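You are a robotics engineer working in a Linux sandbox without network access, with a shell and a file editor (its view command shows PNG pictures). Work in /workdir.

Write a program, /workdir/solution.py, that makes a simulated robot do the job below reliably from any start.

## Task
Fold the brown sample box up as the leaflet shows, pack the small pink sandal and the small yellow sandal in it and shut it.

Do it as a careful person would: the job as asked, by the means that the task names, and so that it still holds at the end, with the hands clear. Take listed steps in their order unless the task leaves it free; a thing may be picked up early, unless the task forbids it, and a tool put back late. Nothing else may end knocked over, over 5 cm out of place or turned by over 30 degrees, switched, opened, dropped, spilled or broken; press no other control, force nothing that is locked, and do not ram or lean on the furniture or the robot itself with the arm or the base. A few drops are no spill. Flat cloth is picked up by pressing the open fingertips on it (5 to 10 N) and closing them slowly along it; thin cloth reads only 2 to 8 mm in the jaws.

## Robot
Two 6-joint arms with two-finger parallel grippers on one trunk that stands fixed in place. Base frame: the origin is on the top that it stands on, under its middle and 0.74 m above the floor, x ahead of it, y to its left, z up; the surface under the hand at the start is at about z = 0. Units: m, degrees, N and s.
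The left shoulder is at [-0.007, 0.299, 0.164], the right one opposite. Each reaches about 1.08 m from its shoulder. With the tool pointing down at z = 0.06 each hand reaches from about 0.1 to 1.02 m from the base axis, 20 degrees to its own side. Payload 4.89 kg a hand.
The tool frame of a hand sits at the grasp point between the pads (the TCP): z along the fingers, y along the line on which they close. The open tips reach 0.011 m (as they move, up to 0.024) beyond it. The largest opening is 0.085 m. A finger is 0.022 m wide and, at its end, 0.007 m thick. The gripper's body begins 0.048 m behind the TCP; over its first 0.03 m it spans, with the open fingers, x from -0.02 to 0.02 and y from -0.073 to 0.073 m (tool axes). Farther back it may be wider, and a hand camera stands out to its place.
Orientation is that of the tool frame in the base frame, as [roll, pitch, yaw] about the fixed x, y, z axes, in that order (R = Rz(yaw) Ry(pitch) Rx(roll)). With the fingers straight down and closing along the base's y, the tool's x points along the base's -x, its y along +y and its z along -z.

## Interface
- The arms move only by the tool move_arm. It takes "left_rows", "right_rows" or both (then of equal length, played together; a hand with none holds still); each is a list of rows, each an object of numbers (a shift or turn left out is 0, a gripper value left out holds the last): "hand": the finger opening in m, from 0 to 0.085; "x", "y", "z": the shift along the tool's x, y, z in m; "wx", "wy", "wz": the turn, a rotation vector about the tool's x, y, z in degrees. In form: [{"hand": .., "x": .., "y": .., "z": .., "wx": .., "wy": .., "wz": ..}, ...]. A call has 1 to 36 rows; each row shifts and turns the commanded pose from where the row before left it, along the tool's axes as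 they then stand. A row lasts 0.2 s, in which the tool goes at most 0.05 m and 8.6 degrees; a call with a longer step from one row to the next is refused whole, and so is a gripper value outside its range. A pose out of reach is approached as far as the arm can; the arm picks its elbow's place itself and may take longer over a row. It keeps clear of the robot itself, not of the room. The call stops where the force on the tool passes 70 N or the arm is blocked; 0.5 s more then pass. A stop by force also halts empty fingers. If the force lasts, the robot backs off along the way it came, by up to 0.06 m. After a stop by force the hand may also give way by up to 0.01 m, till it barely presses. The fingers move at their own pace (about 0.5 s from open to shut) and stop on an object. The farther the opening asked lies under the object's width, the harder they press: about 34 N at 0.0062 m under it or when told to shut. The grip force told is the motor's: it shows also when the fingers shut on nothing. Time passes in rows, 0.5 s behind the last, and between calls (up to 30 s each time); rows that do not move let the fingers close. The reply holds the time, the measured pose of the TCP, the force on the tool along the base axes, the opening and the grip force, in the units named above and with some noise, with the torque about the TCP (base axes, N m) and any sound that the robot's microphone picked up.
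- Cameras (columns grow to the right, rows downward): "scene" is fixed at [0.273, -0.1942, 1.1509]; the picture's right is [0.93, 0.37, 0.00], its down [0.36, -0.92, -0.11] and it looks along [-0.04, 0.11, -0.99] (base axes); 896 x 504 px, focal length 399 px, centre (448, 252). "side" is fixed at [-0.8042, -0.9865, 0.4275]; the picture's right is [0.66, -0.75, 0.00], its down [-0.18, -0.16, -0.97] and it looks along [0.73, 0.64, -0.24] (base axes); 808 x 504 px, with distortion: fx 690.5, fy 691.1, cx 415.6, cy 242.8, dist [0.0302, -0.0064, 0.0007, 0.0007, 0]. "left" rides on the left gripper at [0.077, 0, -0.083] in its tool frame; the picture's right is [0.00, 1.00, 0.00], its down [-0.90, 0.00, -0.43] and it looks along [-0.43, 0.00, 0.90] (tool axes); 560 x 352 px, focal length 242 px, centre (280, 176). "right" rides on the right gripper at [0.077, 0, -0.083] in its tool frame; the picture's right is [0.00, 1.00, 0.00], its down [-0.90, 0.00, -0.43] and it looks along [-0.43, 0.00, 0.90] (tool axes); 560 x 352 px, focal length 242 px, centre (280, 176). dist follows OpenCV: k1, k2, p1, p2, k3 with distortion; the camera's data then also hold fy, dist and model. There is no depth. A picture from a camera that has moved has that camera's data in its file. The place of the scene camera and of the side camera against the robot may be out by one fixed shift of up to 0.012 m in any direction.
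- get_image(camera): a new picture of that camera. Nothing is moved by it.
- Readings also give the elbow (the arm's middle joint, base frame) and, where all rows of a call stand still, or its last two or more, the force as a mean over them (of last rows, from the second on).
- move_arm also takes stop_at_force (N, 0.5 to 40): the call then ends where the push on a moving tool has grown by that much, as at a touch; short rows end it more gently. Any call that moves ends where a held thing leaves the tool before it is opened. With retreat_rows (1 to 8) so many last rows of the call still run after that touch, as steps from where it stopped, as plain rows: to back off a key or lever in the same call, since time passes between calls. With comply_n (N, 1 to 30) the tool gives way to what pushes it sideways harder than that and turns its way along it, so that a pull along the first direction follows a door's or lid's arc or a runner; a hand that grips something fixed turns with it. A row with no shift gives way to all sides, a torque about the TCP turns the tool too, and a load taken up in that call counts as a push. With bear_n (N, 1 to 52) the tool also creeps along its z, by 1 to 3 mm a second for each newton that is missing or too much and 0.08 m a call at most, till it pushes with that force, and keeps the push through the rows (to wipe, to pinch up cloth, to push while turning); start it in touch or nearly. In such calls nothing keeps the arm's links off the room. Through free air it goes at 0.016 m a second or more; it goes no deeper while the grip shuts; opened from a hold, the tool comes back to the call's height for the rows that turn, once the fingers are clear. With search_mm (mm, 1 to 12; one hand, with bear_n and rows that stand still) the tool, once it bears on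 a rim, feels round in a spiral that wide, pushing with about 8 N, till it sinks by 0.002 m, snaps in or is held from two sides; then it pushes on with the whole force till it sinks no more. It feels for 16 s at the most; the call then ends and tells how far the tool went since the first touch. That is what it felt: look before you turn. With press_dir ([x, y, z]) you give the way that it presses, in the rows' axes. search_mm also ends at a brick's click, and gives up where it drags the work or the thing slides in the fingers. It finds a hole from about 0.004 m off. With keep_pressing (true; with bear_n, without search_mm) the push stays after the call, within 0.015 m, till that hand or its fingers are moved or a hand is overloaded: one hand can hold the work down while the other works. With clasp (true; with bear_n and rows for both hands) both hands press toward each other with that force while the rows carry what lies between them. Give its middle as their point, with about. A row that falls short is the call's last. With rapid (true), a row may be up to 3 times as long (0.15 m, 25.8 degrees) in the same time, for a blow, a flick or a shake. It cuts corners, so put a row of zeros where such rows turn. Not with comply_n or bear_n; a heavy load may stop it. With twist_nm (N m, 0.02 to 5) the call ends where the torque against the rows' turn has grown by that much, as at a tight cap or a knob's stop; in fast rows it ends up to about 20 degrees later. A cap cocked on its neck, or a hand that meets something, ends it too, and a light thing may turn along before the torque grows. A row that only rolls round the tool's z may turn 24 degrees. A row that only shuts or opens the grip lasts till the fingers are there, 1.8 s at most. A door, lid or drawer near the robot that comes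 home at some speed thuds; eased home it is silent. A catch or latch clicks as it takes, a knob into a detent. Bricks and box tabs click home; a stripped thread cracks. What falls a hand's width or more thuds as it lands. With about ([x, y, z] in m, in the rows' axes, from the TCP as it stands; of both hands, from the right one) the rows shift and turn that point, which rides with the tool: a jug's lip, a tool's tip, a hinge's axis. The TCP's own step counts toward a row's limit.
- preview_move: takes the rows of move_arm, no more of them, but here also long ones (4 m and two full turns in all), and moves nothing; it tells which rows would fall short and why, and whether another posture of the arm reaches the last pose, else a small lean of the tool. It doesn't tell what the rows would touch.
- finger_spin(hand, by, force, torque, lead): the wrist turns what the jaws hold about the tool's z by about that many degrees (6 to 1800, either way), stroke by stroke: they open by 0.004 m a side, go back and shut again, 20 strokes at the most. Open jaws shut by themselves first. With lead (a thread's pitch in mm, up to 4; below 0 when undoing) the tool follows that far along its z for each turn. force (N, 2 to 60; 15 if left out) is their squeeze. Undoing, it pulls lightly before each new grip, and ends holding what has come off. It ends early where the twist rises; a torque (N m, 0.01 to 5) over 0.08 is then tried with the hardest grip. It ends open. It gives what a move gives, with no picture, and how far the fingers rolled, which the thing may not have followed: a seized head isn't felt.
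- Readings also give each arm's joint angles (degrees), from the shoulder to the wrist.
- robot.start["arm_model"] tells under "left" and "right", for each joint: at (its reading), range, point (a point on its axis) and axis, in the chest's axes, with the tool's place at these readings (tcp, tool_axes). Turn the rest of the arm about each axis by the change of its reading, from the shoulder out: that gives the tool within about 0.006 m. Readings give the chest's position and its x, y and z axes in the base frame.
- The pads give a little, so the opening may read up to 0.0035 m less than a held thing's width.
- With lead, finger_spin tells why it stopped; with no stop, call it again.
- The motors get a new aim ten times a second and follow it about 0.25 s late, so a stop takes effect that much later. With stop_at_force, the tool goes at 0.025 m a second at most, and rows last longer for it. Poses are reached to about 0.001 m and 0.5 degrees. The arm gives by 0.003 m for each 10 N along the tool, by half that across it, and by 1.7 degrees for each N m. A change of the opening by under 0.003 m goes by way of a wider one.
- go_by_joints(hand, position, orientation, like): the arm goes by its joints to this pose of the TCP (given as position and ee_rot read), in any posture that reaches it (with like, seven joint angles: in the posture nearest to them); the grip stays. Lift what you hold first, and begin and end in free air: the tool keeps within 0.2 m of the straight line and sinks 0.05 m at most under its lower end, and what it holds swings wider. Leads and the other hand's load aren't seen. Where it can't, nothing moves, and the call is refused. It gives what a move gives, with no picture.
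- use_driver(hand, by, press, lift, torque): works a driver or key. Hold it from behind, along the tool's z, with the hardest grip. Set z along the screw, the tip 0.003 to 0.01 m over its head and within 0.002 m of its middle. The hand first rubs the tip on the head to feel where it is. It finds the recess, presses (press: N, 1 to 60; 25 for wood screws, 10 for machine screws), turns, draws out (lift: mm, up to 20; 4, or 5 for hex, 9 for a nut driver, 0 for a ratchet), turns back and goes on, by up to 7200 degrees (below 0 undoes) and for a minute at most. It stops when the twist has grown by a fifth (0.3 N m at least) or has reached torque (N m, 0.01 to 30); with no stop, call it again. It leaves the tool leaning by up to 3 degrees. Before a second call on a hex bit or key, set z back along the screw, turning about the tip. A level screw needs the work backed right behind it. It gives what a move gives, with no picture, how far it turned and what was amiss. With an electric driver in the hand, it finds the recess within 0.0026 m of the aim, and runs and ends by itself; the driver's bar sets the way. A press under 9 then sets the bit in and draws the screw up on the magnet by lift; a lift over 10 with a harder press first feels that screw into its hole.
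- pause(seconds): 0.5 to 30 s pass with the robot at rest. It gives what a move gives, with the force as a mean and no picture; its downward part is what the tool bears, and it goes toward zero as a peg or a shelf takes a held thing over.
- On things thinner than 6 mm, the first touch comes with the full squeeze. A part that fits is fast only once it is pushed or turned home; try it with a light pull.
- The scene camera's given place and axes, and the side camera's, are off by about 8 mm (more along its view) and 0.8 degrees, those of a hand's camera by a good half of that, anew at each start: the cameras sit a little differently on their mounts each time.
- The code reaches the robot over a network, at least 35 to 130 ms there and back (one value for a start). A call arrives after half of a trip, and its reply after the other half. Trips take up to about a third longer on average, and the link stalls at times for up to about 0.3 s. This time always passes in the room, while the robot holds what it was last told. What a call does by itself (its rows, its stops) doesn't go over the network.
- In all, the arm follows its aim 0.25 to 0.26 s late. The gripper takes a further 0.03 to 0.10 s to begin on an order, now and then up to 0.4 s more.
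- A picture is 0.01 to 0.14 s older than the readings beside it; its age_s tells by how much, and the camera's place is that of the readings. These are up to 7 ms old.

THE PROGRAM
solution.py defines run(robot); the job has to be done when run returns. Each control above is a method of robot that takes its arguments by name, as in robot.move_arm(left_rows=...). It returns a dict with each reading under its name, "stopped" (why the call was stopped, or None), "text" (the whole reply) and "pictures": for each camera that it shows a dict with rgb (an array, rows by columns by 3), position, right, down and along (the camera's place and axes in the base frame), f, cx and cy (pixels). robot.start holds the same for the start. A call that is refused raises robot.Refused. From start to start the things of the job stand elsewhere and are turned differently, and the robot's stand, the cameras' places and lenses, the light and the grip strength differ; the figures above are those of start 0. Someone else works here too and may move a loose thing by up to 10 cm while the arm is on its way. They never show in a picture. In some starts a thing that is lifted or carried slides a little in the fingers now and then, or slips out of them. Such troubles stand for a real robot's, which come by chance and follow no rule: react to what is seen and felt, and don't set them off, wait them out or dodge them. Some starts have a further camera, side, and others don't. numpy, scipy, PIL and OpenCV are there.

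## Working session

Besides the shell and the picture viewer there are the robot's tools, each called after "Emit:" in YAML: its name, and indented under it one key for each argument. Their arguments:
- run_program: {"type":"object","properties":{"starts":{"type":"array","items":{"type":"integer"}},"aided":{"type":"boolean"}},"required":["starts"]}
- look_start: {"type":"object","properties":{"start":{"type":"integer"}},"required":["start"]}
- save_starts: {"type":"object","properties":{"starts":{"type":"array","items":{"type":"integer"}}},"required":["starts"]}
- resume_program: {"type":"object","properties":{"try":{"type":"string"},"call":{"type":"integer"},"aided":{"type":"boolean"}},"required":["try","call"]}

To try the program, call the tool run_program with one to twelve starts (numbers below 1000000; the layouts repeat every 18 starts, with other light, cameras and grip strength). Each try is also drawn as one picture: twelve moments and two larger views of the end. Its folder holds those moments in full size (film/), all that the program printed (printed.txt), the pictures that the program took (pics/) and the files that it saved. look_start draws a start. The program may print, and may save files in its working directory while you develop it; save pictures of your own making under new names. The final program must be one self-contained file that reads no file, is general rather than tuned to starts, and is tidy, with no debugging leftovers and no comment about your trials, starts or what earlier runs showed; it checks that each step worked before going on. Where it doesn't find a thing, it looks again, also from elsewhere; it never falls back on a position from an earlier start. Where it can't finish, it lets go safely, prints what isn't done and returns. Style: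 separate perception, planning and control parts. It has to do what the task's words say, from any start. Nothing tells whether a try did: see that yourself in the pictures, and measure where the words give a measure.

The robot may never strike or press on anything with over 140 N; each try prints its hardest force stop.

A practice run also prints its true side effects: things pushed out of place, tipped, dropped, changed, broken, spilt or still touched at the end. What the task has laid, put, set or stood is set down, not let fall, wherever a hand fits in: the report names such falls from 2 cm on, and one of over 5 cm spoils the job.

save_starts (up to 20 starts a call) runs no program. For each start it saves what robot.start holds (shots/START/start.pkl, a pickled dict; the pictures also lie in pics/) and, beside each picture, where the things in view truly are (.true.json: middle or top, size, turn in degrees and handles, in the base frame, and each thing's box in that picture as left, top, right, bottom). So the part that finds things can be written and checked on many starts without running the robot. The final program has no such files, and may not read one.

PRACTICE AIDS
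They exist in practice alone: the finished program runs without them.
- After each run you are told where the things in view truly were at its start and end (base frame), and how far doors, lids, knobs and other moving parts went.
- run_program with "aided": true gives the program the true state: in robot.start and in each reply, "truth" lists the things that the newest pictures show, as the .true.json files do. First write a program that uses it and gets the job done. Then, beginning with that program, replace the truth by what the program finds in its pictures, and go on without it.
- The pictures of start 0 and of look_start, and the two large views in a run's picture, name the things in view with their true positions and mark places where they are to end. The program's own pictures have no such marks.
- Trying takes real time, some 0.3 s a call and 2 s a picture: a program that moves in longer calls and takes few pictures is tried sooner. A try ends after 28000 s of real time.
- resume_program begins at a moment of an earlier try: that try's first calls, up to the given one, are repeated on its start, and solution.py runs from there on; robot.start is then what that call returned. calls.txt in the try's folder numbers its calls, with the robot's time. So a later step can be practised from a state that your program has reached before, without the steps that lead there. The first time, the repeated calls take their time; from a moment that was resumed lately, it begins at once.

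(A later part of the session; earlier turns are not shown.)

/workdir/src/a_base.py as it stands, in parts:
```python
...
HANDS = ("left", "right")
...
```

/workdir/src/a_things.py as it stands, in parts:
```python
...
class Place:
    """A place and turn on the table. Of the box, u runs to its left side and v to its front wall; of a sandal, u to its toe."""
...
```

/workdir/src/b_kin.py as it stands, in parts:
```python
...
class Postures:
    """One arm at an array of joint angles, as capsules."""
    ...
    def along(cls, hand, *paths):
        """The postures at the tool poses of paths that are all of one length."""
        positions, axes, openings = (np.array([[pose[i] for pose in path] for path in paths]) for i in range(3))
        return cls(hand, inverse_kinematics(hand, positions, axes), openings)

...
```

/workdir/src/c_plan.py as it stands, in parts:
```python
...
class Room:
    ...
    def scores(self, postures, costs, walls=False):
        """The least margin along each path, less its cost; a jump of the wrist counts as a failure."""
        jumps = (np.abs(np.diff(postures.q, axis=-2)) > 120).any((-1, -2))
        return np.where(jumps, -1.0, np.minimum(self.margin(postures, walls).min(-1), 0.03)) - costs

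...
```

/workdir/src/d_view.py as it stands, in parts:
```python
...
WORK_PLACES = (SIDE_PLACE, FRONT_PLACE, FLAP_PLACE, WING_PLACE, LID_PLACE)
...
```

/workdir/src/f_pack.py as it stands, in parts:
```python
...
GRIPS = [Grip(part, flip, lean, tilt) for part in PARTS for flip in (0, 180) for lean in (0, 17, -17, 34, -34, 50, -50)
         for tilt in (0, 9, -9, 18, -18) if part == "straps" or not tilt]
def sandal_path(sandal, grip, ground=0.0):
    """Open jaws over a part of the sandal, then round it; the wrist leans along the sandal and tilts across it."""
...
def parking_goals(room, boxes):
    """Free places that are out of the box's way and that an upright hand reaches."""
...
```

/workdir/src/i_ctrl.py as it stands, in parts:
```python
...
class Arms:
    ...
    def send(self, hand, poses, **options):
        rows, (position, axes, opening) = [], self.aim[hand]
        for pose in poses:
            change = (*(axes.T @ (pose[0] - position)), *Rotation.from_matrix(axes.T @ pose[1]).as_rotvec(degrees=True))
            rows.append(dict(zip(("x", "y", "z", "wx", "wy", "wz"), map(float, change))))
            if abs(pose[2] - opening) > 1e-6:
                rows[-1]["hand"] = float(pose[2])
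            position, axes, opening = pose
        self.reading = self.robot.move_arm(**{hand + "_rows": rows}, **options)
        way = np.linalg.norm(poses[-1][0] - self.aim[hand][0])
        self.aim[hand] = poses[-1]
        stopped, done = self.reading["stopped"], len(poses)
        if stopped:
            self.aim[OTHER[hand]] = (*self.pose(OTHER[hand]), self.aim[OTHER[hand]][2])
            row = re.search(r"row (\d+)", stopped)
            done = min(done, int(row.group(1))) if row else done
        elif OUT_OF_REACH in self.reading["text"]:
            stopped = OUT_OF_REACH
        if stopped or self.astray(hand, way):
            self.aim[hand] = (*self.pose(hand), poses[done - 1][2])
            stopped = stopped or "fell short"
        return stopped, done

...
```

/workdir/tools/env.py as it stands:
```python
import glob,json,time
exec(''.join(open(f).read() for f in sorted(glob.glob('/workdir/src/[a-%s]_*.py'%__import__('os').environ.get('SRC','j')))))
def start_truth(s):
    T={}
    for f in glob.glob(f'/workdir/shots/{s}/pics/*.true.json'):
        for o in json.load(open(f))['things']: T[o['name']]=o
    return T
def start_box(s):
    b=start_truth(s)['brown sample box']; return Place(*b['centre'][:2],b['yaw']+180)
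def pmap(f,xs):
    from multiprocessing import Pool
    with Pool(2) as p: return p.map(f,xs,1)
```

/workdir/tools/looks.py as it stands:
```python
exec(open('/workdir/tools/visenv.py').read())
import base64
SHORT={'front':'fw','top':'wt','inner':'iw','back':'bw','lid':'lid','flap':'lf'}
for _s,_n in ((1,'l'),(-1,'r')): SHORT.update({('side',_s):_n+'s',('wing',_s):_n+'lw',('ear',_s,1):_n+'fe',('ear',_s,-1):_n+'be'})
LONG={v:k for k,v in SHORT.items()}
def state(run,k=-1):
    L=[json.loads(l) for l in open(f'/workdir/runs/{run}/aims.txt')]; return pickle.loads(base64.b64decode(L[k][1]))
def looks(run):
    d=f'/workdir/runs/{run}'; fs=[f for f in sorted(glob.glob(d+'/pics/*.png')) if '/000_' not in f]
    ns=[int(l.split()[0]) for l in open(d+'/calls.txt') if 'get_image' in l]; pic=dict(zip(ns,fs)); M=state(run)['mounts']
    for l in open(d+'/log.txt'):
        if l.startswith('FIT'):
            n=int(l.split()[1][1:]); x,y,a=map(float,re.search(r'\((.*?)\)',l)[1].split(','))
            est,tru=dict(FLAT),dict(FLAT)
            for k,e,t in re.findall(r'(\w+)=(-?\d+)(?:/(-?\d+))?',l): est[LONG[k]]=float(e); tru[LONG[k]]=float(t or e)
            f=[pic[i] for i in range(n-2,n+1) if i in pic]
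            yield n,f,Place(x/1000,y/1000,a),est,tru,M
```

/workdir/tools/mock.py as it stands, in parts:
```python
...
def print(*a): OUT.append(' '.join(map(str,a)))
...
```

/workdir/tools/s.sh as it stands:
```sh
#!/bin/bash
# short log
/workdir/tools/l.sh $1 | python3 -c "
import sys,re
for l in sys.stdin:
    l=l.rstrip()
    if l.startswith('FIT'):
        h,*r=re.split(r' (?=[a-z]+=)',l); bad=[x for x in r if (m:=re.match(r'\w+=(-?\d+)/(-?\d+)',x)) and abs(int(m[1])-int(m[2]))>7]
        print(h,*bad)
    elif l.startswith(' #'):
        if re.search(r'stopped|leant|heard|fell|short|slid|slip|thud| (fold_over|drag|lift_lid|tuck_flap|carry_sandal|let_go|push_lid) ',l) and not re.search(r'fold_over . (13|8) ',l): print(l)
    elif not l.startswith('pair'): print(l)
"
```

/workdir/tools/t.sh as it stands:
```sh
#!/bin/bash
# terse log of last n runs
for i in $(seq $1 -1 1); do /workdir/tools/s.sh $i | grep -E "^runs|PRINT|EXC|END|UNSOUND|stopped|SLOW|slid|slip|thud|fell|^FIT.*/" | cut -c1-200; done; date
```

View /workdir/runs/089_start56/film.png

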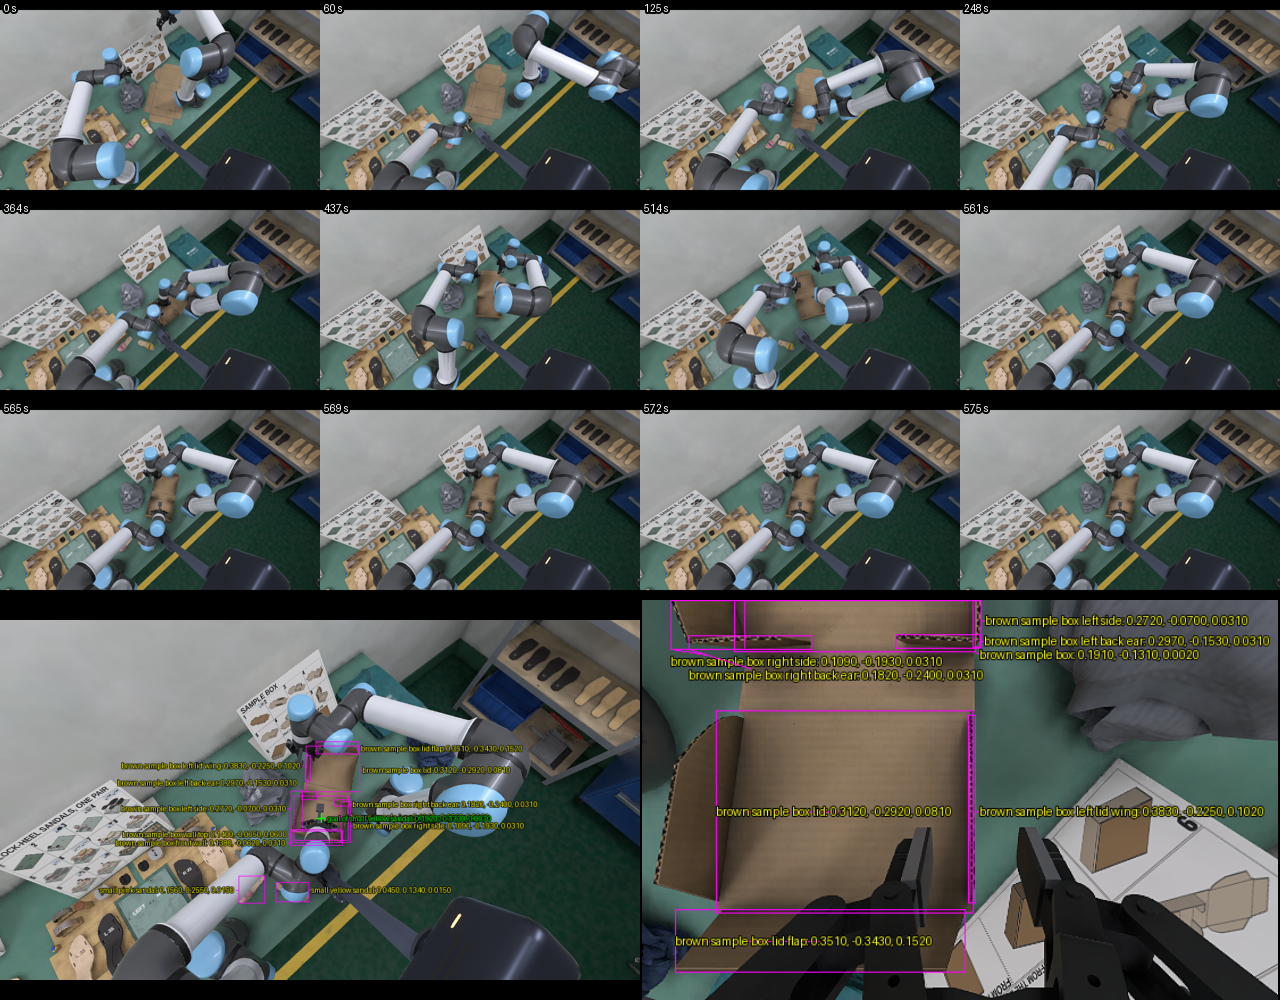

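Emit:
run_program:
  starts: [55,56,57,58]
  aided: true

```text
start 55: the program ran to its end; ended at 682 s after 395 calls; force stops 0; side effects: none; picture: runs/090_start55/film.png
truly, at the start (base frame, m): brown sample box middle [0.108, -0.205, 0.002], turned 173.0 degrees; small pink sandal middle [0.107, 0.219, 0.015], turned 37.0 degrees; brown sample box inside top [0.108, -0.207, 0.003], turned 173.0 degrees; small yellow sandal middle [0.143, 0.078, 0.015], turned -32.0 degrees; grey t-shirt middle [0.43, 0.031, 0.047]; box leaflet middle [0.63, -0.261, 0.133], turned -90.0 degrees; folded teal t-shirt middle [0.467, -0.674, 0.029], turned -89.0 degrees; brown sample box left front ear middle [0.251, -0.109, 0.002], turned to -0.0 degrees (shut 90.0, open 0.0); folded teal t-shirt middle [0.484, -0.669, 0.009], turned -91.0 degrees; brown sample box left lid wing middle [0.2, -0.448, 0.002], turned to 0.0 degrees (shut 90.0, open 0.0); brown sample box left back ear middle [0.225, -0.333, 0.002], turned to 0.0 degrees (shut 90.0, open 0.0); brown sample box left side middle [0.238, -0.221, 0.002], turned to 0.0 degrees (shut 90.0, open 0.0); brown sample box inner wall middle [0.129, -0.027, 0.002], turned to -0.0 degrees (shut 90.0, open 0.0); brown sample box lid middle [0.082, -0.43, 0.002], turned to 0.0 degrees (shut 90.0, open 0.0); brown sample box wall top middle [0.126, -0.058, 0.002], turned to -0.0 degrees (shut 90.0, open 0.0); brown sample box front wall middle [0.122, -0.09, 0.002], turned to -0.0 degrees (shut 90.0, open 0.0)
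truly, at the end (base frame, m): brown sample box middle [0.189, -0.131, 0.002], turned -144.0 degrees; brown sample box inside top [0.19, -0.132, 0.003], turned -144.0 degrees; small yellow sandal middle [0.162, -0.151, 0.018], turned 126.0 degrees; brown sample box wall top middle [0.14, -0.064, 0.06], turned to 80.8 degrees (shut 90.0, open 0.0); brown sample box lid middle [0.194, -0.136, 0.058], turned to 92.9 degrees (shut 90.0, open 0.0); brown sample box back wall middle [0.242, -0.201, 0.031], turned to 87.9 degrees (shut 90.0, open 0.0); brown sample box front wall middle [0.138, -0.061, 0.031], turned to 89.6 degrees (shut 90.0, open 0.0); brown sample box inner wall middle [0.142, -0.067, 0.032], turned to 98.4 degrees (shut 90.0, open 0.0); brown sample box lid flap middle [0.145, -0.07, 0.033], turned to 87.0 degrees (shut 90.0, open 0.0); brown sample box left back ear middle [0.297, -0.155, 0.03], turned to 89.5 degrees (shut 90.0, open 0.0); brown sample box left front ear middle [0.198, -0.021, 0.03], turned to 89.6 degrees (shut 90.0, open 0.0); brown sample box left lid wing middle [0.27, -0.076, 0.036], turned to 90.7 degrees (shut 90.0, open 0.0); brown sample box left side middle [0.271, -0.07, 0.031], turned to 90.2 degrees (shut 90.0, open 0.0); brown sample box right side middle [0.108, -0.191, 0.031], turned to 89.4 degrees (shut 90.0, open 0.0); grey t-shirt middle [0.43, 0.031, 0.047]; bent shank middle [0.257, 0.262, 0.035], turned 0.0 degrees
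truly, parts that move: brown sample box left front ear turns from 90 (shut) to 0 (open) degrees: -0 at the start, -78.8 to 159.2 on the way, 89.6 at the end; brown sample box left lid wing turns from 90 (shut) to 0 (open) degrees: 0 at the start, 0 to 172 on the way, 90.7 at the end; brown sample box left back ear turns from 90 (shut) to 0 (open) degrees: 0 at the start, -78.8 to 160.7 on the way, 89.5 at the end; brown sample box left side turns from 90 (shut) to 0 (open) degrees: 0 at the start, 0 to 161.8 on the way, 90.2 at the end; brown sample box inner wall turns from 90 (shut) to 0 (open) degrees: -0 at the start, -0 to 130.1 on the way, 98.4 at the end; brown sample box lid turns from 90 (shut) to 0 (open) degrees: 0 at the start, -1 to 92.9 on the way, 92.9 at the end; brown sample box wall top turns from 90 (shut) to 0 (open) degrees: -0 at the start, -0.6 to 81.3 on the way, 80.8 at the end; brown sample box front wall turns from 90 (shut) to 0 (open) degrees: -0 at the start, -4.5 to 90.5 on the way, 89.6 at the end
Trouble with the step 'pack the pink sandal': the jaws missed the pink sandal or lost it

start 56: the program ran to its end; ended at 642 s after 383 calls; force stops 0; side effects: none; picture: runs/090_start56/film.png
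truly, at the start (base frame, m): brown sample box middle [0.231, -0.219, 0.002], turned -142.0 degrees; small pink sandal middle [0.132, 0.197, 0.015], turned 99.0 degrees; brown sample box inside top [0.232, -0.221, 0.003], turned -142.0 degrees; small yellow sandal middle [0.154, 0.043, 0.015], turned -4.0 degrees; grey t-shirt middle [0.43, -0.019, 0.047]; brown sample box left side middle [0.334, -0.139, 0.002], turned to 0.0 degrees (shut 90.0, open 0.0); box leaflet middle [0.614, -0.329, 0.133], turned -86.0 degrees; brown sample box left back ear middle [0.403, -0.228, 0.002], turned to 0.0 degrees (shut 90.0, open 0.0); brown sample box left front ear middle [0.265, -0.05, 0.002], turned to -0.0 degrees (shut 90.0, open 0.0); jewel stud middle [0.438, 0.234, 0.022], turned 0.0 degrees; brown sample box lid flap middle [0.434, -0.482, 0.002], turned to 0.0 degrees (shut 90.0, open 0.0); brown sample box left lid wing middle [0.466, -0.328, 0.002], turned to 0.0 degrees (shut 90.0, open 0.0); bent shank middle [0.257, 0.212, 0.035], turned 0.0 degrees; folded teal t-shirt middle [0.467, -0.724, 0.029], turned -89.0 degrees; tall silver strap middle [0.47, 0.302, 0.034], turned 0.0 degrees; folded teal t-shirt middle [0.484, -0.719, 0.009], turned -91.0 degrees
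truly, at the end (base frame, m): brown sample box middle [0.192, -0.129, 0.002], turned -142.0 degrees; small pink sandal middle [0.17, -0.152, 0.018], turned -51.0 degrees; brown sample box inside top [0.193, -0.13, 0.003], turned -142.0 degrees; small yellow sandal middle [0.222, -0.111, 0.018], turned 129.0 degrees; brown sample box wall top middle [0.14, -0.063, 0.06], turned to 83.0 degrees (shut 90.0, open 0.0); brown sample box lid middle [0.196, -0.134, 0.057], turned to 93.8 degrees (shut 90.0, open 0.0); brown sample box back wall middle [0.246, -0.198, 0.031], turned to 87.9 degrees (shut 90.0, open 0.0); brown sample box front wall middle [0.138, -0.06, 0.031], turned to 89.6 degrees (shut 90.0, open 0.0); brown sample box inner wall middle [0.143, -0.066, 0.032], turned to 96.2 degrees (shut 90.0, open 0.0); brown sample box lid flap middle [0.146, -0.07, 0.03], turned to 86.0 degrees (shut 90.0, open 0.0); brown sample box left front ear middle [0.197, -0.019, 0.031], turned to 89.6 degrees (shut 90.0, open 0.0); brown sample box left lid wing middle [0.271, -0.072, 0.034], turned to 89.4 degrees (shut 90.0, open 0.0); brown sample box right back ear middle [0.187, -0.239, 0.031], turned to 89.7 degrees (shut 90.0, open 0.0); brown sample box left side middle [0.272, -0.066, 0.031], turned to 89.8 degrees (shut 90.0, open 0.0); brown sample box right front ear middle [0.084, -0.108, 0.031], turned to 89.6 degrees (shut 90.0, open 0.0); brown sample box right lid wing middle [0.119, -0.192, 0.034], turned to 91.3 degrees (shut 90.0, open 0.0)
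truly, parts that move: brown sample box left side turns from 90 (shut) to 0 (open) degrees: 0 at the start, 0 to 161.9 on the way, 89.8 at the end; brown sample box left back ear turns from 90 (shut) to 0 (open) degrees: 0 at the start, -78.8 to 160.2 on the way, 89.5 at the end; brown sample box left front ear turns from 90 (shut) to 0 (open) degrees: -0 at the start, -78.9 to 160.5 on the way, 89.6 at the end; brown sample box lid flap turns from 90 (shut) to 0 (open) degrees: 0 at the start, -0.1 to 122.7 on the way, 86 at the end; brown sample box left lid wing turns from 90 (shut) to 0 (open) degrees: 0 at the start, 0 to 172 on the way, 89.4 at the end; brown sample box lid turns from 90 (shut) to 0 (open) degrees: 0 at the start, -0.6 to 93.8 on the way, 93.8 at the end; brown sample box front wall turns from 90 (shut) to 0 (open) degrees: -0 at the start, -5.1 to 90.5 on the way, 89.6 at the end; brown sample box wall top turns from 90 (shut) to 0 (open) degrees: -0 at the start, -0.5 to 83 on the way, 83 at the end

start 57: the program ran to its end; ended at 55 s after 47 calls; force stops 0; side effects: none; picture: runs/090_start57/film.png
truly, at the start (base frame, m): brown sample box middle [0.137, -0.218, 0.002], turned 159.0 degrees; small pink sandal middle [0.102, 0.17, 0.015], turned -8.0 degrees; brown sample box inside top [0.136, -0.22, 0.003], turned 159.0 degrees; small yellow sandal middle [0.138, 0.055, 0.015], turned -23.0 degrees; grey t-shirt middle [0.43, -0.019, 0.047]; folded teal t-shirt middle [0.467, -0.724, 0.029], turned -89.0 degrees; folded teal t-shirt middle [0.484, -0.719, 0.009], turned -91.0 degrees; brown sample box left front ear middle [0.299, -0.159, 0.002], turned to -0.0 degrees (shut 90.0, open 0.0); box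 leaflet middle [0.645, -0.304, 0.133], turned -92.0 degrees; jewel stud middle [0.438, 0.234, 0.022], turned 0.0 degrees; brown sample box inner wall middle [0.201, -0.05, 0.002], turned to -0.0 degrees (shut 90.0, open 0.0); brown sample box wall top middle [0.189, -0.08, 0.002], turned to -0.0 degrees (shut 90.0, open 0.0); bent shank middle [0.257, 0.212, 0.035], turned 0.0 degrees; brown sample box front wall middle [0.178, -0.11, 0.002], turned to -0.0 degrees (shut 90.0, open 0.0); tall silver strap middle [0.47, 0.302, 0.034], turned 0.0 degrees; brown sample box left side middle [0.259, -0.265, 0.002], turned to 0.0 degrees (shut 90.0, open 0.0)
truly, at the end (base frame, m): brown sample box middle [0.137, -0.218, 0.002], turned 159.0 degrees; small pink sandal middle [0.102, 0.17, 0.015], turned -8.0 degrees; brown sample box inside top [0.136, -0.22, 0.003], turned 159.0 degrees; small yellow sandal middle [0.138, 0.055, 0.015], turned -23.0 degrees; bent shank middle [0.257, 0.212, 0.035], turned 0.0 degrees; right footbed middle [0.311, 0.294, 0.033], turned 0.0 degrees; brown sample box inner wall middle [0.201, -0.05, 0.002], turned to -0.0 degrees (shut 90.0, open 0.0); brown sample box wall top middle [0.189, -0.08, 0.002], turned to -0.0 degrees (shut 90.0, open 0.0); brown sample box right front ear middle [0.055, -0.067, 0.002], turned to -0.0 degrees (shut 90.0, open 0.0); brown sample box front wall middle [0.178, -0.11, 0.002], turned to -0.0 degrees (shut 90.0, open 0.0); jewel stud middle [0.438, 0.234, 0.022], turned 0.0 degrees; grey t-shirt middle [0.43, -0.019, 0.047]; right slotted sole middle [0.311, 0.405, 0.033], turned 0.0 degrees; tall silver strap middle [0.47, 0.302, 0.034], turned 0.0 degrees; brown sample box left front ear middle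 [0.299, -0.159, 0.002], turned to -0.0 degrees (shut 90.0, open 0.0); brown sample box right side middle [0.015, -0.172, 0.002], turned to 0.0 degrees (shut 90.0, open 0.0)
truly, parts that move: brown sample box left front ear turns from 90 (shut) to 0 (open) degrees: -0 at the start, -0 to -0 on the way, -0 at the end; brown sample box inner wall turns from 90 (shut) to 0 (open) degrees: -0 at the start, -0 to -0 on the way, -0 at the end; brown sample box wall top turns from 90 (shut) to 0 (open) degrees: -0 at the start, -0 to -0 on the way, -0 at the end; brown sample box front wall turns from 90 (shut) to 0 (open) degrees: -0 at the start, -0 to -0 on the way, -0 at the end; brown sample box left side turns from 90 (shut) to 0 (open) degrees: 0 at the start, 0 to 0 on the way, 0 at the end; brown sample box right side turns from 90 (shut) to 0 (open) degrees: 0 at the start, 0 to 0 on the way, 0 at the end; brown sample box back wall turns from 90 (shut) to 0 (open) degrees: -0 at the start, -0 to -0 on the way, -0 at the end; brown sample box right front ear turns from 90 (shut) to 0 (open) degrees: -0 at the start, -0 to -0 on the way, -0 at the end
Trouble with the step 'fold the left side up': no room to put the yellow sandal aside
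Trouble with the step 'fold the left side up': no room to put the yellow sandal aside
Trouble with the step 'fold the left side up': no room to put the yellow sandal aside
Trouble with the step 'fold the left side up': no room to put the yellow sandal aside
Trouble with the step 'fold the left side up': no room to put the yellow sandal aside
Trouble with the step 'fold the left side up': no room to put the yellow sandal aside
Trouble with the step 'fold the left side up': no room to put the yellow sandal aside
Trouble with the step 'fold the left side up': no room to put the yellow sandal aside

start 58: the program ran to its end; ended at 597 s after 369 calls; force stops 0; side effects: none; picture: runs/090_start58/film.png
truly, at the start (base frame, m): brown sample box middle [0.184, -0.26, 0.002], turned 173.0 degrees; small pink sandal middle [0.038, 0.195, 0.015], turned 5.0 degrees; brown sample box inside top [0.184, -0.262, 0.003], turned 173.0 degrees; small yellow sandal middle [0.106, 0.099, 0.015], turned -174.0 degrees; folded teal t-shirt middle [0.467, -0.724, 0.029], turned -89.0 degrees; folded teal t-shirt middle [0.484, -0.719, 0.009], turned -91.0 degrees; grey t-shirt middle [0.43, -0.019, 0.047]; brown sample box left front ear middle [0.327, -0.165, 0.002], turned to -0.0 degrees (shut 90.0, open 0.0); brown sample box left lid wing middle [0.274, -0.503, 0.002], turned to 0.0 degrees (shut 90.0, open 0.0); brown sample box inner wall middle [0.206, -0.082, 0.002], turned to -0.0 degrees (shut 90.0, open 0.0); brown sample box wall top middle [0.202, -0.113, 0.002], turned to -0.0 degrees (shut 90.0, open 0.0); brown sample box front wall middle [0.198, -0.146, 0.002], turned to -0.0 degrees (shut 90.0, open 0.0); brown sample box left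 back ear middle [0.299, -0.388, 0.002], turned to 0.0 degrees (shut 90.0, open 0.0); brown sample box left side middle [0.313, -0.277, 0.002], turned to 0.0 degrees (shut 90.0, open 0.0); box leaflet middle [0.626, -0.286, 0.133], turned -88.0 degrees; bent shank middle [0.258, 0.212, 0.035], turned 0.0 degrees
truly, at the end (base frame, m): brown sample box middle [0.191, -0.13, 0.002], turned -144.0 degrees; small pink sandal middle [0.164, -0.155, 0.018], turned 128.0 degrees; small yellow sandal middle [0.217, -0.113, 0.018], turned 126.0 degrees; brown sample box wall top middle [0.141, -0.063, 0.06], turned to 81.6 degrees (shut 90.0, open 0.0); brown sample box lid middle [0.195, -0.136, 0.057], turned to 93.9 degrees (shut 90.0, open 0.0); brown sample box back wall middle [0.242, -0.201, 0.031], turned to 87.9 degrees (shut 90.0, open 0.0); brown sample box left back ear middle [0.298, -0.155, 0.03], turned to 89.5 degrees (shut 90.0, open 0.0); brown sample box front wall middle [0.139, -0.06, 0.031], turned to 89.6 degrees (shut 90.0, open 0.0); brown sample box inner wall middle [0.144, -0.066, 0.032], turned to 97.7 degrees (shut 90.0, open 0.0); brown sample box lid flap middle [0.146, -0.069, 0.03], turned to 86.0 degrees (shut 90.0, open 0.0); brown sample box left front ear middle [0.199, -0.02, 0.03], turned to 89.6 degrees (shut 90.0, open 0.0); brown sample box left lid wing middle [0.271, -0.076, 0.034], turned to 90.5 degrees (shut 90.0, open 0.0); brown sample box left side middle [0.272, -0.07, 0.031], turned to 90.2 degrees (shut 90.0, open 0.0); brown sample box right back ear middle [0.182, -0.24, 0.031], turned to 89.8 degrees (shut 90.0, open 0.0); brown sample box right front ear middle [0.083, -0.105, 0.031], turned to 89.6 degrees (shut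 90.0, open 0.0); brown sample box right lid wing middle [0.115, -0.19, 0.034], turned to 91.5 degrees (shut 90.0, open 0.0)
truly, parts that move: brown sample box left front ear turns from 90 (shut) to 0 (open) degrees: -0 at the start, -78.8 to 160.6 on the way, 89.6 at the end; brown sample box left lid wing turns from 90 (shut) to 0 (open) degrees: 0 at the start, 0 to 172 on the way, 90.5 at the end; brown sample box inner wall turns from 90 (shut) to 0 (open) degrees: -0 at the start, -0.1 to 122.8 on the way, 97.7 at the end; brown sample box wall top turns from 90 (shut) to 0 (open) degrees: -0 at the start, -0.5 to 82.3 on the way, 81.6 at the end; brown sample box front wall turns from 90 (shut) to 0 (open) degrees: -0 at the start, -5.6 to 90.5 on the way, 89.6 at the end; brown sample box left back ear turns from 90 (shut) to 0 (open) degrees: 0 at the start, -78.9 to 160.2 on the way, 89.5 at the end; brown sample box left side turns from 90 (shut) to 0 (open) degrees: 0 at the start, 0 to 161.7 on the way, 90.2 at the end; brown sample box back wall turns from 90 (shut) to 0 (open) degrees: -0 at the start, -4.1 to 90.5 on the way, 87.9 at the end
```

```bash
cd /workdir; tools/t.sh 4 | uniq | cut -c1-220; grep -n -A22 "STEP pack the pink" runs/090_start55/log.txt | head -40 | cut -c1-220; head -22 runs/090_start57/log.txt | cut -c1-200; cat tools/pic.py; cat tools/visenv.py | head -30
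```

```text
runs/090_start55
FIT #156 t288 (159,-131,-4.1) [-0.2 0.1 -0.0] 222 53 [0.4 0.4 0.1] UNSOUND
PRINT Trouble with the step 'pack the pink sandal': the jaws missed the pink sandal or lost it
FIT #395 t682 (189,-131,36.3) [-0.2 -0.1 0.3] 321 3 [0.4 0.3 0.1]  lbe=98/90
END #395 t682 15:15:33 bw=88 fw=90 iw=98 lbe=90 lf=87 lfe=90 lid=93 llw=91 ls=90 rbe=90 rfe=90 rlw=92 rs=89 wt=81 shirt=430,32
runs/090_start56
FIT #383 t641 (192,-129,38.2) [0.1 -0.2 0.2] 249 0 [0.3 0.3 0.2]  lf=76/86
END #383 t641 15:14:40 bw=88 fw=90 iw=96 lbe=90 lf=86 lfe=90 lid=94 llw=89 ls=90 rbe=90 rfe=90 rlw=91 rs=89 wt=83 shirt=430,-20
runs/090_start57
PRINT Trouble with the step 'fold the left side up': no room to put the yellow sandal aside
EXC Failed('fold the left side up') [('run', 2026), ('main', 2029), ('work', 1924), ('persist', 2021), ('persist', 1701)]
END #47 t44 15:08:26  shirt=430,-20
runs/090_start58
END #369 t596 15:14:22 bw=88 fw=90 iw=98 lbe=90 lf=86 lfe=90 lid=94 llw=90 ls=90 rbe=90 rfe=90 rlw=92 rs=89 wt=82 shirt=430,-20
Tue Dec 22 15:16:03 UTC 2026
287:STEP pack the pink sandal #319 t568 15:14:28 (189,-130,36.7) [-0.8 0.4 -0.3]
288-FIT #322 t568 (189,-130,36.7) [-0.8 0.4 -0.3] 303 4 [0.5 0.5 0.1]  fw=90/90 wt=85/80 iw=95/99 bw=33/35 lid=2/-1 lf=62/64 ls=90/90 llw=90/91 lfe=93/90 lbe=97/94 rs=91/89 rlw=93/93 rfe=90/90 rbe=96/93 0.3s
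289-transfer -0.002 ('left', 'straps', 180, -17, 9, '(217,-112,-53.3)') 0.1s
290- #323 reach l 36 [157 326 156] F [1 0 0] w65.5 [1 0] 0   
291- #324 reach l 1 [157 325 156] F [-1  0  1] w65.5 [1 0] 0   
292-sandal pink (106,219,37.0) [-0.8 0.6 0.0] (0.015, 0)
293- #326 move_sandal l 3 [157 327  91] F [-1  0 -1] w65.5 [1 0] 0   
294- #327 move_sandal l 12 [157 327  30] F [0 0 0] w65.5 [1 0] 0   
295- #328 move_sandal l 4 [157 327  30] F [0 0 0] w10.4 [1 0] 0   
296- #329 move_sandal l 4 [157 327  30] F [0 0 1] w60.1 [1 0] 0   
297- #330 move_sandal l 4 [155 329 155] F [1 0 0] w60.1 [1 0] 0   
298- #331 reach l 31 [140 332 249] F [-1  1  0] w0.0 [1 0] 0   
299-PRINT Trouble with the step 'pack the pink sandal': the jaws missed the pink sandal or lost it
300-FIT #336 t595 (189,-130,36.6) [-0.8 0.4 -0.4] 291 6 [0.4 0.3 0.1]  fw=90/90 wt=85/80 iw=95/99 bw=33/35 lid=2/-1 lf=62/64 ls=90/90 llw=90/91 lfe=93/90 lbe=97/94 rs=89/89 rlw=93/93 rfe=90/90 rbe=96/93 0.3s
301:STEP pack the pink sandal #336 t595 15:14:40 (189,-130,36.6) [-0.8 0.4 -0.4]
302-FIT #339 t595 (189,-130,36.6) [-0.8 0.4 -0.4] 291 7 [0.4 0.3 0.1]  fw=90/90 wt=85/80 iw=95/99 bw=33/35 lid=2/-1 lf=62/64 ls=90/90 llw=90/91 lfe=93/90 lbe=97/94 rs=89/89 rlw=93/93 rfe=90/90 rbe=96/93 0.2s
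303-transfer -0.011 ('left', 'straps', 0, -34, 9, '(217,-112,-53.4)') 0.1s
304- #340 reach l 9 [130 400 156] F [-1  0 -1] w65.5 [1 0] 0   
305-sandal pink (43,265,43.0) [0.7 0.7 0.0] (0.015, 0)
306- #342 move_sandal l 3 [130 403  93] F [-1  1  0] w65.5 [1 0] 0   
307- #343 move_sandal l 12 [130 403  33] F [0 0 0] w65.5 [1 0] 0   
308- #344 move_sandal l 4 [130 403  33] F [1 0 1] w49.6 [1 0] 0   
309- #345 carry_sandal l 5 [131 403 157] F [ 0  0 -1] w49.6 [1 0] 0   
310- #346 reach l 15 [ 30 -13 162] F [0 0 0] w49.6 [1 0] 0   
311- #347 carry_sandal l 5 [ 30 -10  52] F [0 0 0] w49.6 [1 0] 0   
312- #348 carry_sandal l 3 [ 30 -11  37] F [ 0 -1  5] w49.6 [1 0] 0   
313- #349 move_sandal l 4 [ 30 -11  37] F [ 0 -1 -1] w60.0 [1 0] 0   
314- #350 move_sandal l 4 [ 29 -10 154] F [ 1 -1  1] w60.0 [1 0] 0   
315-sandal pink (217,-109,-53.0) [-1.0 1.8 -1.0] (0.018, 0)
316-FIT #354 t617 (189,-130,36.7) [-0.9 0.1 -0.3] 287 14 [0.5 0.5 0.2]  fw=90/90 wt=85/80 iw=95/99 bw=33/35 lid=2/-1 lf=63/64 ls=89/90 llw=90/91 lfe=93/90 lbe=97/94 rs=90/89 rlw=95/93 rfe=90/90 rbe=96/93 0.3s
317-STEP pack the yellow sandal #354 t617 15:14:52 (189,-130,36.7) [-0.9 0.1 -0.3]
318-FIT #357 t617 (189,-131,36.7) [-1.0 0.1 -0.3] 285 13 [0.5 0.5 0.2]  fw=90/90 wt=85/80 iw=95/99 bw=33/35 lid=2/-1 lf=63/64 ls=89/90 llw=90/91 lfe=93/90 lbe=97/94 rs=90/89 rlw=95/93 rfe=90/90 rbe=95/93 0.2s
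319-transfer -0.0 ('left', 'straps', 180, 0, 0, '(164,-152,126.7)') 0.1s
320- #358 reach l 14 [208 202 147] F [-1 -1  0] w66.1 [1 0] 0   
321-sandal yellow (254,165,-150.0) [-2.2 0.1 1.0] (0.015, 0)
322- #360 move_sandal l 3 [206 201  84] F [-1  0  1] w66.1 [1 0] 0   
323- #361 move_sandal l 12 [206 200  25] F [0 0 0] w66.1 [1 0] 0   
STEP find the box #0 t0 15:07:40 None None
 #4 reach l 11 [300 301 300] F [-1  0  0] w0.0 [ 137 -218] -21  shirt=430,-20 
 #5 reach r 14 [ 155 -193  268] F [ 0  0 -1] w0.0 [ 137 -218] -21   
 #7 reach r 12 [ 158 -179  211] F [0 0 0] w0.0 [ 137 -218] -21   
 #9 reach r 13 [ 139 -192  179] F [-1  0  0] w0.0 [ 137 -218] -21   
 #12 reach r 36 [-106 -722  328] F [0 0 0] w0.0 [ 137 -218] -21   
 #13 reach r 6 [-233 -627  348] F [0 0 0] w0.0 [ 137 -218] -21   
 #14 reach l 15 [ 153 -193  266] F [-1  0  0] w0.0 [ 137 -218] -21   
 #16 reach l 13 [ 159 -183  209] F [0 0 0] w0.0 [ 137 -218] -21   
 #18 reach l 35 [ 140 -192  180] F [0 0 0] w0.0 [ 137 -218] -21   
 #21 reach l 10 [-107  343  246] F [-1  0 -1] w0.0 [0 0] 0   
STEP fold the left side up #23 t44 15:08:07 (137,-218,-20.9) [-0.3 -0.5 -0.2]
transfer -1.0 None 0.1s
PRINT Trouble with the step 'fold the left side up': no room to put the yellow sandal aside
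FIT #26 t44 (136,-219,-20.9) [-0.4 -0.9 -0.1] 240 0 [0.4 0.5 0.1]   0.2s
STEP fold the left side up #26 t44 15:08:09 (136,-219,-20.9) [-0.4 -0.9 -0.1]
transfer -1.0 None 0.1s
PRINT Trouble with the step 'fold the left side up': no room to put the yellow sandal aside
FIT #29 t44 (136,-219,-20.9) [-0.4 -0.8 -0.1] 238 0 [0.4 0.5 0.1]   0.2s
STEP fold the left side up #29 t44 15:08:11 (136,-219,-20.9) [-0.4 -0.8 -0.1]
transfer -1.0 None 0.1s
PRINT Trouble with the step 'fold the left side up': no room to put the yellow sandal aside
import sys,glob,cv2,numpy as np
d='/workdir/runs/'+sys.argv[1]; fs=[f for f in sorted(glob.glob(d+'/pics/*.png')) if '/000_' not in f]
ns=[int(l.split()[0]) for l in open(d+'/calls.txt') if 'get_image' in l]; pic=dict(zip(ns,fs))
ims=[]
for n in sys.argv[2:]:
    f=pic[int(n)]; print(f); im=cv2.imread(f)
    ims.append(im[76:428,168:728] if im.shape[1]>600 else im)
while len(ims)%2 and len(ims)>1: ims.append(0*ims[0])
cv2.imwrite('/workdir/v/p.png',np.vstack([np.hstack(ims[i:i+2]) for i in range(0,len(ims),2)]))
import os; os.environ['OPENBLAS_NUM_THREADS']='1'
exec(open('/workdir/tools/env.py').read())
import pickle,sys
np.set_printoptions(suppress=True,linewidth=200,precision=2)
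def load(f):
    p=json.load(open(f[:-4]+'.json')); p['rgb']=cv2.imread(f)[...,::-1]; return p
def views_of(fs,M):
    pics=[load(f) for f in fs]; return [View(f.split('_')[-1][:-4],p,M) for f,p in zip(fs,pics)],pics
def draw(fit,pics,out,cols=3,sc=1.0):
    ims=[]
    for v,p in zip(fit.views,pics):
        im=cv2.resize(np.ascontiguousarray(p['rgb'][...,::-1]),None,fx=2,fy=2,interpolation=cv2.INTER_CUBIC)
        pa,sp,px,n=outline(v,fit.frames(fit.state))
        if len(px):
            o=card_edges(v,px,n,3)
            for q,e in zip(px,o): cv2.circle(im,tuple(np.rint(q*2+0.5).astype(int)),2,(255,0,0) if np.isnan(e) else (255,255,255) if abs(e)<0.7 else (0,0,255),-1)
            if v.camera==0:
                c=np.clip(px.mean(0)*2-(560,352),0,(1792-1120,1008-704)).astype(int); im=im[c[1]:c[1]+704,c[0]:c[0]+1120]
        ims.append(cv2.resize(im[:704,:1120],None,fx=sc/2,fy=sc/2,interpolation=cv2.INTER_AREA))
    while len(ims)%cols: ims.append(0*ims[0])
    cv2.imwrite(out,np.vstack([np.hstack(ims[i:i+cols]) for i in range(0,len(ims),cols)]))
def start_sandal(s,c):
    t=start_truth(s).get('small %s sandal'%c); return t and Place(*t['centre'][:2],t['yaw'])
def err(a,b): return None if a is None or b is None else (np.append((a.origin-b.origin)[:2]*1000,wrap(a.angle-b.angle))).round(1)
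```

```bash
cd /workdir; ls runs/089_start58 runs/089_start58/film | tr '\n' ' '; awk '$1>335' runs/089_start58/calls.txt | cut -c1-60 | tr '\n' ';' | sed 's/move_arm/M/g;s/get_image/I/g;s/ s / /g'; echo; echo;  awk '$1>335' runs/089_start54/calls.txt | cut -c1-60 | tr '\n' ';' | sed 's/move_arm/M/g;s/get_image/I/g;s/ s / /g'
```

```text
runs/089_start58: calls.txt film film.png pics printed.txt solution.py  runs/089_start58/film: 00_0s.png 01_41s.png 02_114s.png 03_166s.png 04_237s.png 05_308s.png 06_393s.png 07_458s.png 08_494s.png 09_552s.png 10_638s.png 11_676s.png 336 553.6 M;337 554.8 M;338 555.7 M;339 556.7 M;340 558.8 M;341 566.4 M;342 568.1 M;343 570.7 M;344 572.1 M;345 572.1 I;346 572.2 I;347 572.2 I;348 573.0 I;349 573.0 I;350 573.1 I;351 575.9 M;352 583.0 M;353 583.0 I;354 584.2 M;355 587.2 M;356 588.7 M;357 590.3 M;358 592.8 M;359 594.4 M;360 595.5 M;361 597.3 M;362 598.6 M;363 598.6 I;364 598.7 I;365 598.8 I;366 598.9 I;367 599.2 I;368 599.3 I;369 599.4 I;370 604.3 M;371 604.3 I;372 605.5 M;373 608.5 M;374 610.2 M;375 611.8 M;376 613.3 M;377 615.0 M;378 616.1 M;379 617.7 M;380 619.0 M;381 619.1 I;382 619.2 I;383 619.2 I;384 619.3 I;385 620.9 M;386 621.0 I;387 622.2 M;388 625.1 M;389 626.7 M;390 628.2 M;391 632.5 M;392 634.1 M;393 635.2 M;394 636.8 M;395 638.1 M;396 638.1 I;397 638.2 I;398 638.3 I;399 638.4 I;400 641.1 M;401 644.9 M;402 644.9 I;403 645.0 I;404 645.0 I;405 646.2 M;406 647.2 M;407 647.9 M;408 652.9 M;409 655.0 M;410 657.0 M;411 658.3 M;412 661.7 M;413 662.6 M;414 665.1 M;415 666.8 M;416 668.2 M;417 670.5 M;418 672.0 M;419 675.6 pause;420 675.6 I;421 675.7 I;422 675.7 I;

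336 556.4 M;337 558.0 M;338 559.5 M;339 564.3 M;340 565.9 M;341 567.0 M;342 568.6 M;343 570.0 M;344 570.0 I;345 570.3 I;346 570.4 I;347 570.5 I;348 577.1 M;349 580.6 M;350 580.7 I;351 580.8 I;352 580.8 I;353 582.0 M;354 583.0 M;355 583.7 M;356 588.7 M;357 590.9 M;358 592.8 M;359 594.2 M;360 597.4 M;361 598.3 M;362 600.7 M;363 602.4 M;364 603.8 M;365 606.2 M;366 607.5 M;367 611.1 pause;368 611.1 I;369 611.2 I;370 611.3 I;
```

```bash
cd /workdir; cat > tools/pat.py <<'E'
import sys,itertools
for r in sys.argv[1:]:
    L=[l.split() for l in open(f'/workdir/runs/{r}/calls.txt')]
    print(r,' '.join((lambda g:('%s:'%g[0][0] if k=='m' and len(g)>6 else '')+k.replace('g','I').replace('m','')+str(len(g)))(list(g)) for k,g in itertools.groupby(L,key=lambda l:l[3][0])))
E
python3 tools/pat.py 089_start58 090_start58 089_start55 090_start55; grep STEP runs/090_start58/log.txt | cut -c1-40 | tr '\n' ';'; sed -n 12,34p runs/090_start55/log.txt | cut -c1-150
cat > /tmp/f4.py <<'E'
exec(open('/workdir/tools/looks.py').read())
class J(Job):
    def __init__(s): pass
def job_of(run,k):
    st=state(run,k); j=J(); vars(j).update(st); j.box=Place(*j.box); j.sandals={c:Place(*p) for c,p in j.sandals.items()}; j.packed={c:Place(*p) for c,p in j.packed.items()}; return j
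if __name__=='__main__':
  j=job_of('090_start57',1)
  print([(np.round(h[0][:2]*1000),round(h[2]*1000)) for h in j.heaps if h[0][1]>-0.2], {c:(s.origin,s.angle) for c,s in j.sandals.items()})
  room=j.room(without='yellow'); goals=parking_goals(room,[j.box,*WORK_PLACES]); print([(round(g[0],4),g[1].origin[:2],g[1].angle) for g in goals])
  for hand in HANDS:
    m=room.scores(Postures.along(hand,*[sandal_path(j.sandals['yellow'],g) for g in GRIPS]),0.0,True); print(hand,[(tuple(g),round(1000*x)) for g,x in zip(GRIPS,m) if x>-0.005][:20])
E
python3 /tmp/f4.py
```

```text
089_start58 I3 2 I1 1 I1 1 I2 3 I1 1 I1 1 I2 1 I2 1 I1 26:9 I1 2 I3 41:15 I3 2 I3 6 I3 73:13 I3 2 I3 94:10 I3 2 I3 6 I3 121:9 I3 3 I3 139:10 I3 1 I3 5 I3 164:10 I3 1 I3 6 I3 190:10 I3 2 I3 208:26 I3 2 I3 6 I3 251:15 I3 2 I3 274:16 I3 1 I3 6 I3 306:14 I3 1 I3 6 I3 336:9 I6 2 I1 354:9 I7 1 I1 372:9 I4 1 I1 387:9 I4 2 I3 405:14 p1 I3
090_start58 I3 2 I1 1 I1 1 I2 3 I1 1 I1 1 I2 1 I2 1 I1 26:9 I1 2 I3 41:15 I3 2 I3 6 I3 73:13 I3 2 I3 94:10 I3 3 I3 113:10 I3 1 I3 130:10 I3 1 I3 6 I3 156:10 I3 2 I3 174:25 I3 2 I3 6 I3 216:13 I3 2 I3 237:15 I3 1 I3 6 I3 268:15 I3 1 I3 6 I3 299:9 I6 1 I1 316:9 I7 1 I1 334:9 I4 2 I3 352:14 p1 I3
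089_start55 I3 2 I1 1 I1 1 I2 3 I1 1 I1 1 I2 1 I2 1 I1 5 I3 1 I1 36:9 I1 2 I3 51:14 I3 2 I3 6 I3 82:13 I3 2 I3 103:11 I3 3 I3 123:10 I3 1 I3 140:10 I3 1 I3 6 I3 2 I2 170:12 I3 2 I3 190:26 I3 2 I3 6 I3 233:14 I3 2 I3 255:15 I3 1 I3 6 I3 286:13 I3 1 I3 6 I3 315:9 I6 2 I1 333:9 I7 2 I1 352:9 I4 2 I3 370:14 p1 I3
090_start55 I3 2 I1 1 I1 1 I2 3 I1 1 I1 1 I2 1 I2 1 I1 26:9 I1 2 I3 41:14 I3 2 I3 6 I3 72:13 I3 2 I3 93:11 I3 3 I3 113:10 I3 2 I3 131:10 I3 1 I3 6 I3 2 I2 161:12 I3 3 I3 182:26 I3 2 I3 6 I3 225:14 I3 2 I3 247:14 I3 1 I3 6 I3 277:15 I3 1 I3 6 I3 308:9 I6 2 I1 6 I8 1 I1 342:9 I7 1 I1 360:9 I4 2 I3 378:14 p1 I3
STEP find the box #0 t0 15:07:40 None No;STEP fold the left side up #23 t45 15:08;STEP fold the right side up #58 t98 15:0;STEP turn an ear in #88 t152 15:09:24 (2;STEP turn an ear in #106 t186 15:09:46 (;STEP turn an ear in #125 t228 15:10:11 (;STEP turn an ear in #142 t254 15:10:31 (;STEP roll the front wall in #168 t301 15;STEP fold the left wing #201 t359 15:11:;STEP fold the flap #231 t406 15:12:16 (1;STEP fold the right wing #254 t435 15:12;STEP raise the back wall #285 t479 15:13;STEP pack the pink sandal #310 t518 15:1;STEP pack the yellow sandal #328 t540 15;STEP shut the lid #346 t558 15:13:56 (19;STEP fold the left side up #23 t44 15:08:16 (109,-205,-6.7) [0.6 -0.1 0.0]
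transfer 0.008 ('left', 'straps', 180, 0, 0, '(255,165,-150.0)') 0.0s
 #24 reach l 21 [ 21 280 147] F [0 0 0] w65.5 [-1  0] 0   
sandal yellow (141,79,-31.5) [-2.2 -0.2 0.5] (0.015, 0)
 #26 move_sandal l 3 [ 18 276  84] F [-1  0  0] w65.5 [-1  0] 0   
 #27 move_sandal l 12 [ 18 277  24] F [ 1  0 -1] w65.5 [-1  0] 0   
 #28 move_sandal l 4 [ 18 277  24] F [-1  0  0] w53.3 [-1  0] 0   
 #29 carry_sandal l 5 [ 19 278 148] F [1 1 0] w53.3 [-1  0] 0   
 #30 reach l 17 [ 85 371 149] F [ 0  0 -1] w53.3 [-1  0] 0   
 #31 carry_sandal l 5 [ 83 372  44] F [ 0  1 -1] w53.3 [-1  0] 0   
 #32 carry_sandal l 3 [ 83 372  25] F [1 0 0] w53.3 [-1  0] 0   
 #33 move_sandal l 4 [ 83 372  25] F [0 1 0] w62.2 [-1  0] 0   
 #34 move_sandal l 4 [ 84 371 148] F [0 0 0] w62.2 [-1  0] 0   
sandal yellow (254,165,-150.0) [-2.2 0.1 1.0] (0.015, 0)
pair 0.018 ('right', 11, 356) 0.4s
pair 0.018 ('right', 11, 356) 0.4s
 #36 reach r 33 [176  39 116] F [1 0 0] w0.1 [-1  0] 0   
 #37 reach l 22 [-54  81  98] F [ 0 -1  0] w0.2 [-1  0] 0   
FIT #40 t81 (109,-205,-6.7) [1.0 -0.4 0.1] 245 21 [0.2 0.4 0.1]   0.3s
 #41 pin l 2 [-79  43  34] F [ 0 -1  0] w0.2 [-1  0] 0   
 #42 pin l 3 [-79  43  27] F [-4  5 15] w0.2 [-1 -1] 0   
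 #43 pin l 2 [-79  43  27] F [-6  8 40] w0.2 [-1 -1] 0   
 #44 prise_edge r 5 [173  41  30] F [ 0 -1  1] w0.1 [-1 -1] 0   
[(array([370., 370.]), 175), (array([320., 300.]), 121), (array([430., -20.]), 90), (array([ 620., -200.]), 75), (array([ 620., -170.]), 75), (array([480., -10.]), 62), (array([410.,  30.]), 59), (array([620., 370.]), 55), (array([240., 230.]), 45), (array([500., 270.]), 45), (array([580., 370.]), 36), (array([380.,  70.]), 35), (array([550., 370.]), 35), (array([340., -20.]), 23), (array([ 470., -110.]), 15)] {'pink': (array([0.1 , 0.17, 0.  ]), -8.5), 'yellow': (array([0.14, 0.05, 0.  ]), -23.0)}
[(np.float64(0.0045), array([0.04, 0.26]), 0.0), (np.float64(0.0046), array([0.06, 0.26]), 30.0), (np.float64(0.0072), array([0.12, 0.27]), 60.0), (np.float64(0.008), array([0.14, 0.27]), 90.0), (np.float64(0.0083), array([0.12, 0.26]), 120.0), (np.float64(0.0047), array([0.06, 0.26]), 150.0), (np.float64(0.0045), array([0.04, 0.26]), -180.0), (np.float64(0.0045), array([0.04, 0.26]), -150.0), (np.float64(0.0067), array([0.12, 0.27]), -120.0), (np.float64(0.0081), array([0.14, 0.27]), -90.0), (np.float64(0.0045), array([0.04, 0.27]), -30.0)]
left [(('straps', 0, 0, 0), 30), (('straps', 0, 0, 9), 30), (('straps', 0, 0, -9), 30), (('straps', 0, 0, 18), 30), (('straps', 0, 0, -18), 30), (('straps', 0, 17, 0), 30), (('straps', 0, 17, 9), 30), (('straps', 0, 17, -9), 30), (('straps', 0, 17, 18), 30), (('straps', 0, 17, -18), 24), (('straps', 0, -17, 0), 30), (('straps', 0, -17, 9), 30), (('straps', 0, -17, -9), 25), (('straps', 0, -17, 18), 16), (('straps', 0, -17, -18), 5), (('straps', 0, 34, 0), 22), (('straps', 0, 34, 9), 25), (('straps', 0, 34, -9), 23), (('straps', 0, 34, 18), 26), (('straps', 0, 34, -18), 12)]
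right [(('straps', 0, 0, 0), 30), (('straps', 0, 0, 9), 30), (('straps', 0, 0, -9), 30), (('straps', 0, 0, 18), 30), (('straps', 0, 0, -18), 30), (('straps', 0, 17, 0), 30), (('straps', 0, 17, 9), 30), (('straps', 0, 17, -9), 30), (('straps', 0, 17, 18), 30), (('straps', 0, 17, -18), 30), (('straps', 0, -17, 0), 19), (('straps', 0, -17, 9), 16), (('straps', 0, -17, -9), 30), (('straps', 0, -17, 18), 15), (('straps', 0, -17, -18), 30), (('straps', 0, 34, 0), 22), (('straps', 0, 34, 9), 25), (('straps', 0, 34, -9), 25), (('straps', 0, 34, 18), 26), (('straps', 0, 34, -18), 26)]
```

```bash
cd /workdir; python3 tools/pat.py 089_start56 | cut -c1-700; python3 tools/pic.py 089_start58 91 93 104 105 106 149 >/dev/null; cp v/p.png v/a.png; python3 tools/pic.py 090_start57 22 23; grep -h "^sandal" runs/08[4-7]*/log.txt runs/090*/log.txt | wc -l
```

```text
089_start56 I3 2 I1 1 I1 1 I2 3 I1 1 I1 1 I2 1 I2 1 I1 26:9 I1 1 I3 5 I3 2 I3 53:13 I3 1 I3 6 I3 82:13 I3 2 I3 103:10 I3 3 I3 122:10 I3 2 I3 140:10 I3 1 I3 6 I3 166:10 I3 2 I3 184:25 I3 2 I3 6 I3 226:13 I3 2 I3 247:16 I3 1 I3 6 I3 279:14 I3 1 I3 6 I3 309:10 I6 1 I45
/workdir/runs/090_start57/pics/027_left.png
/workdir/runs/090_start57/pics/028_scene.png
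114
```

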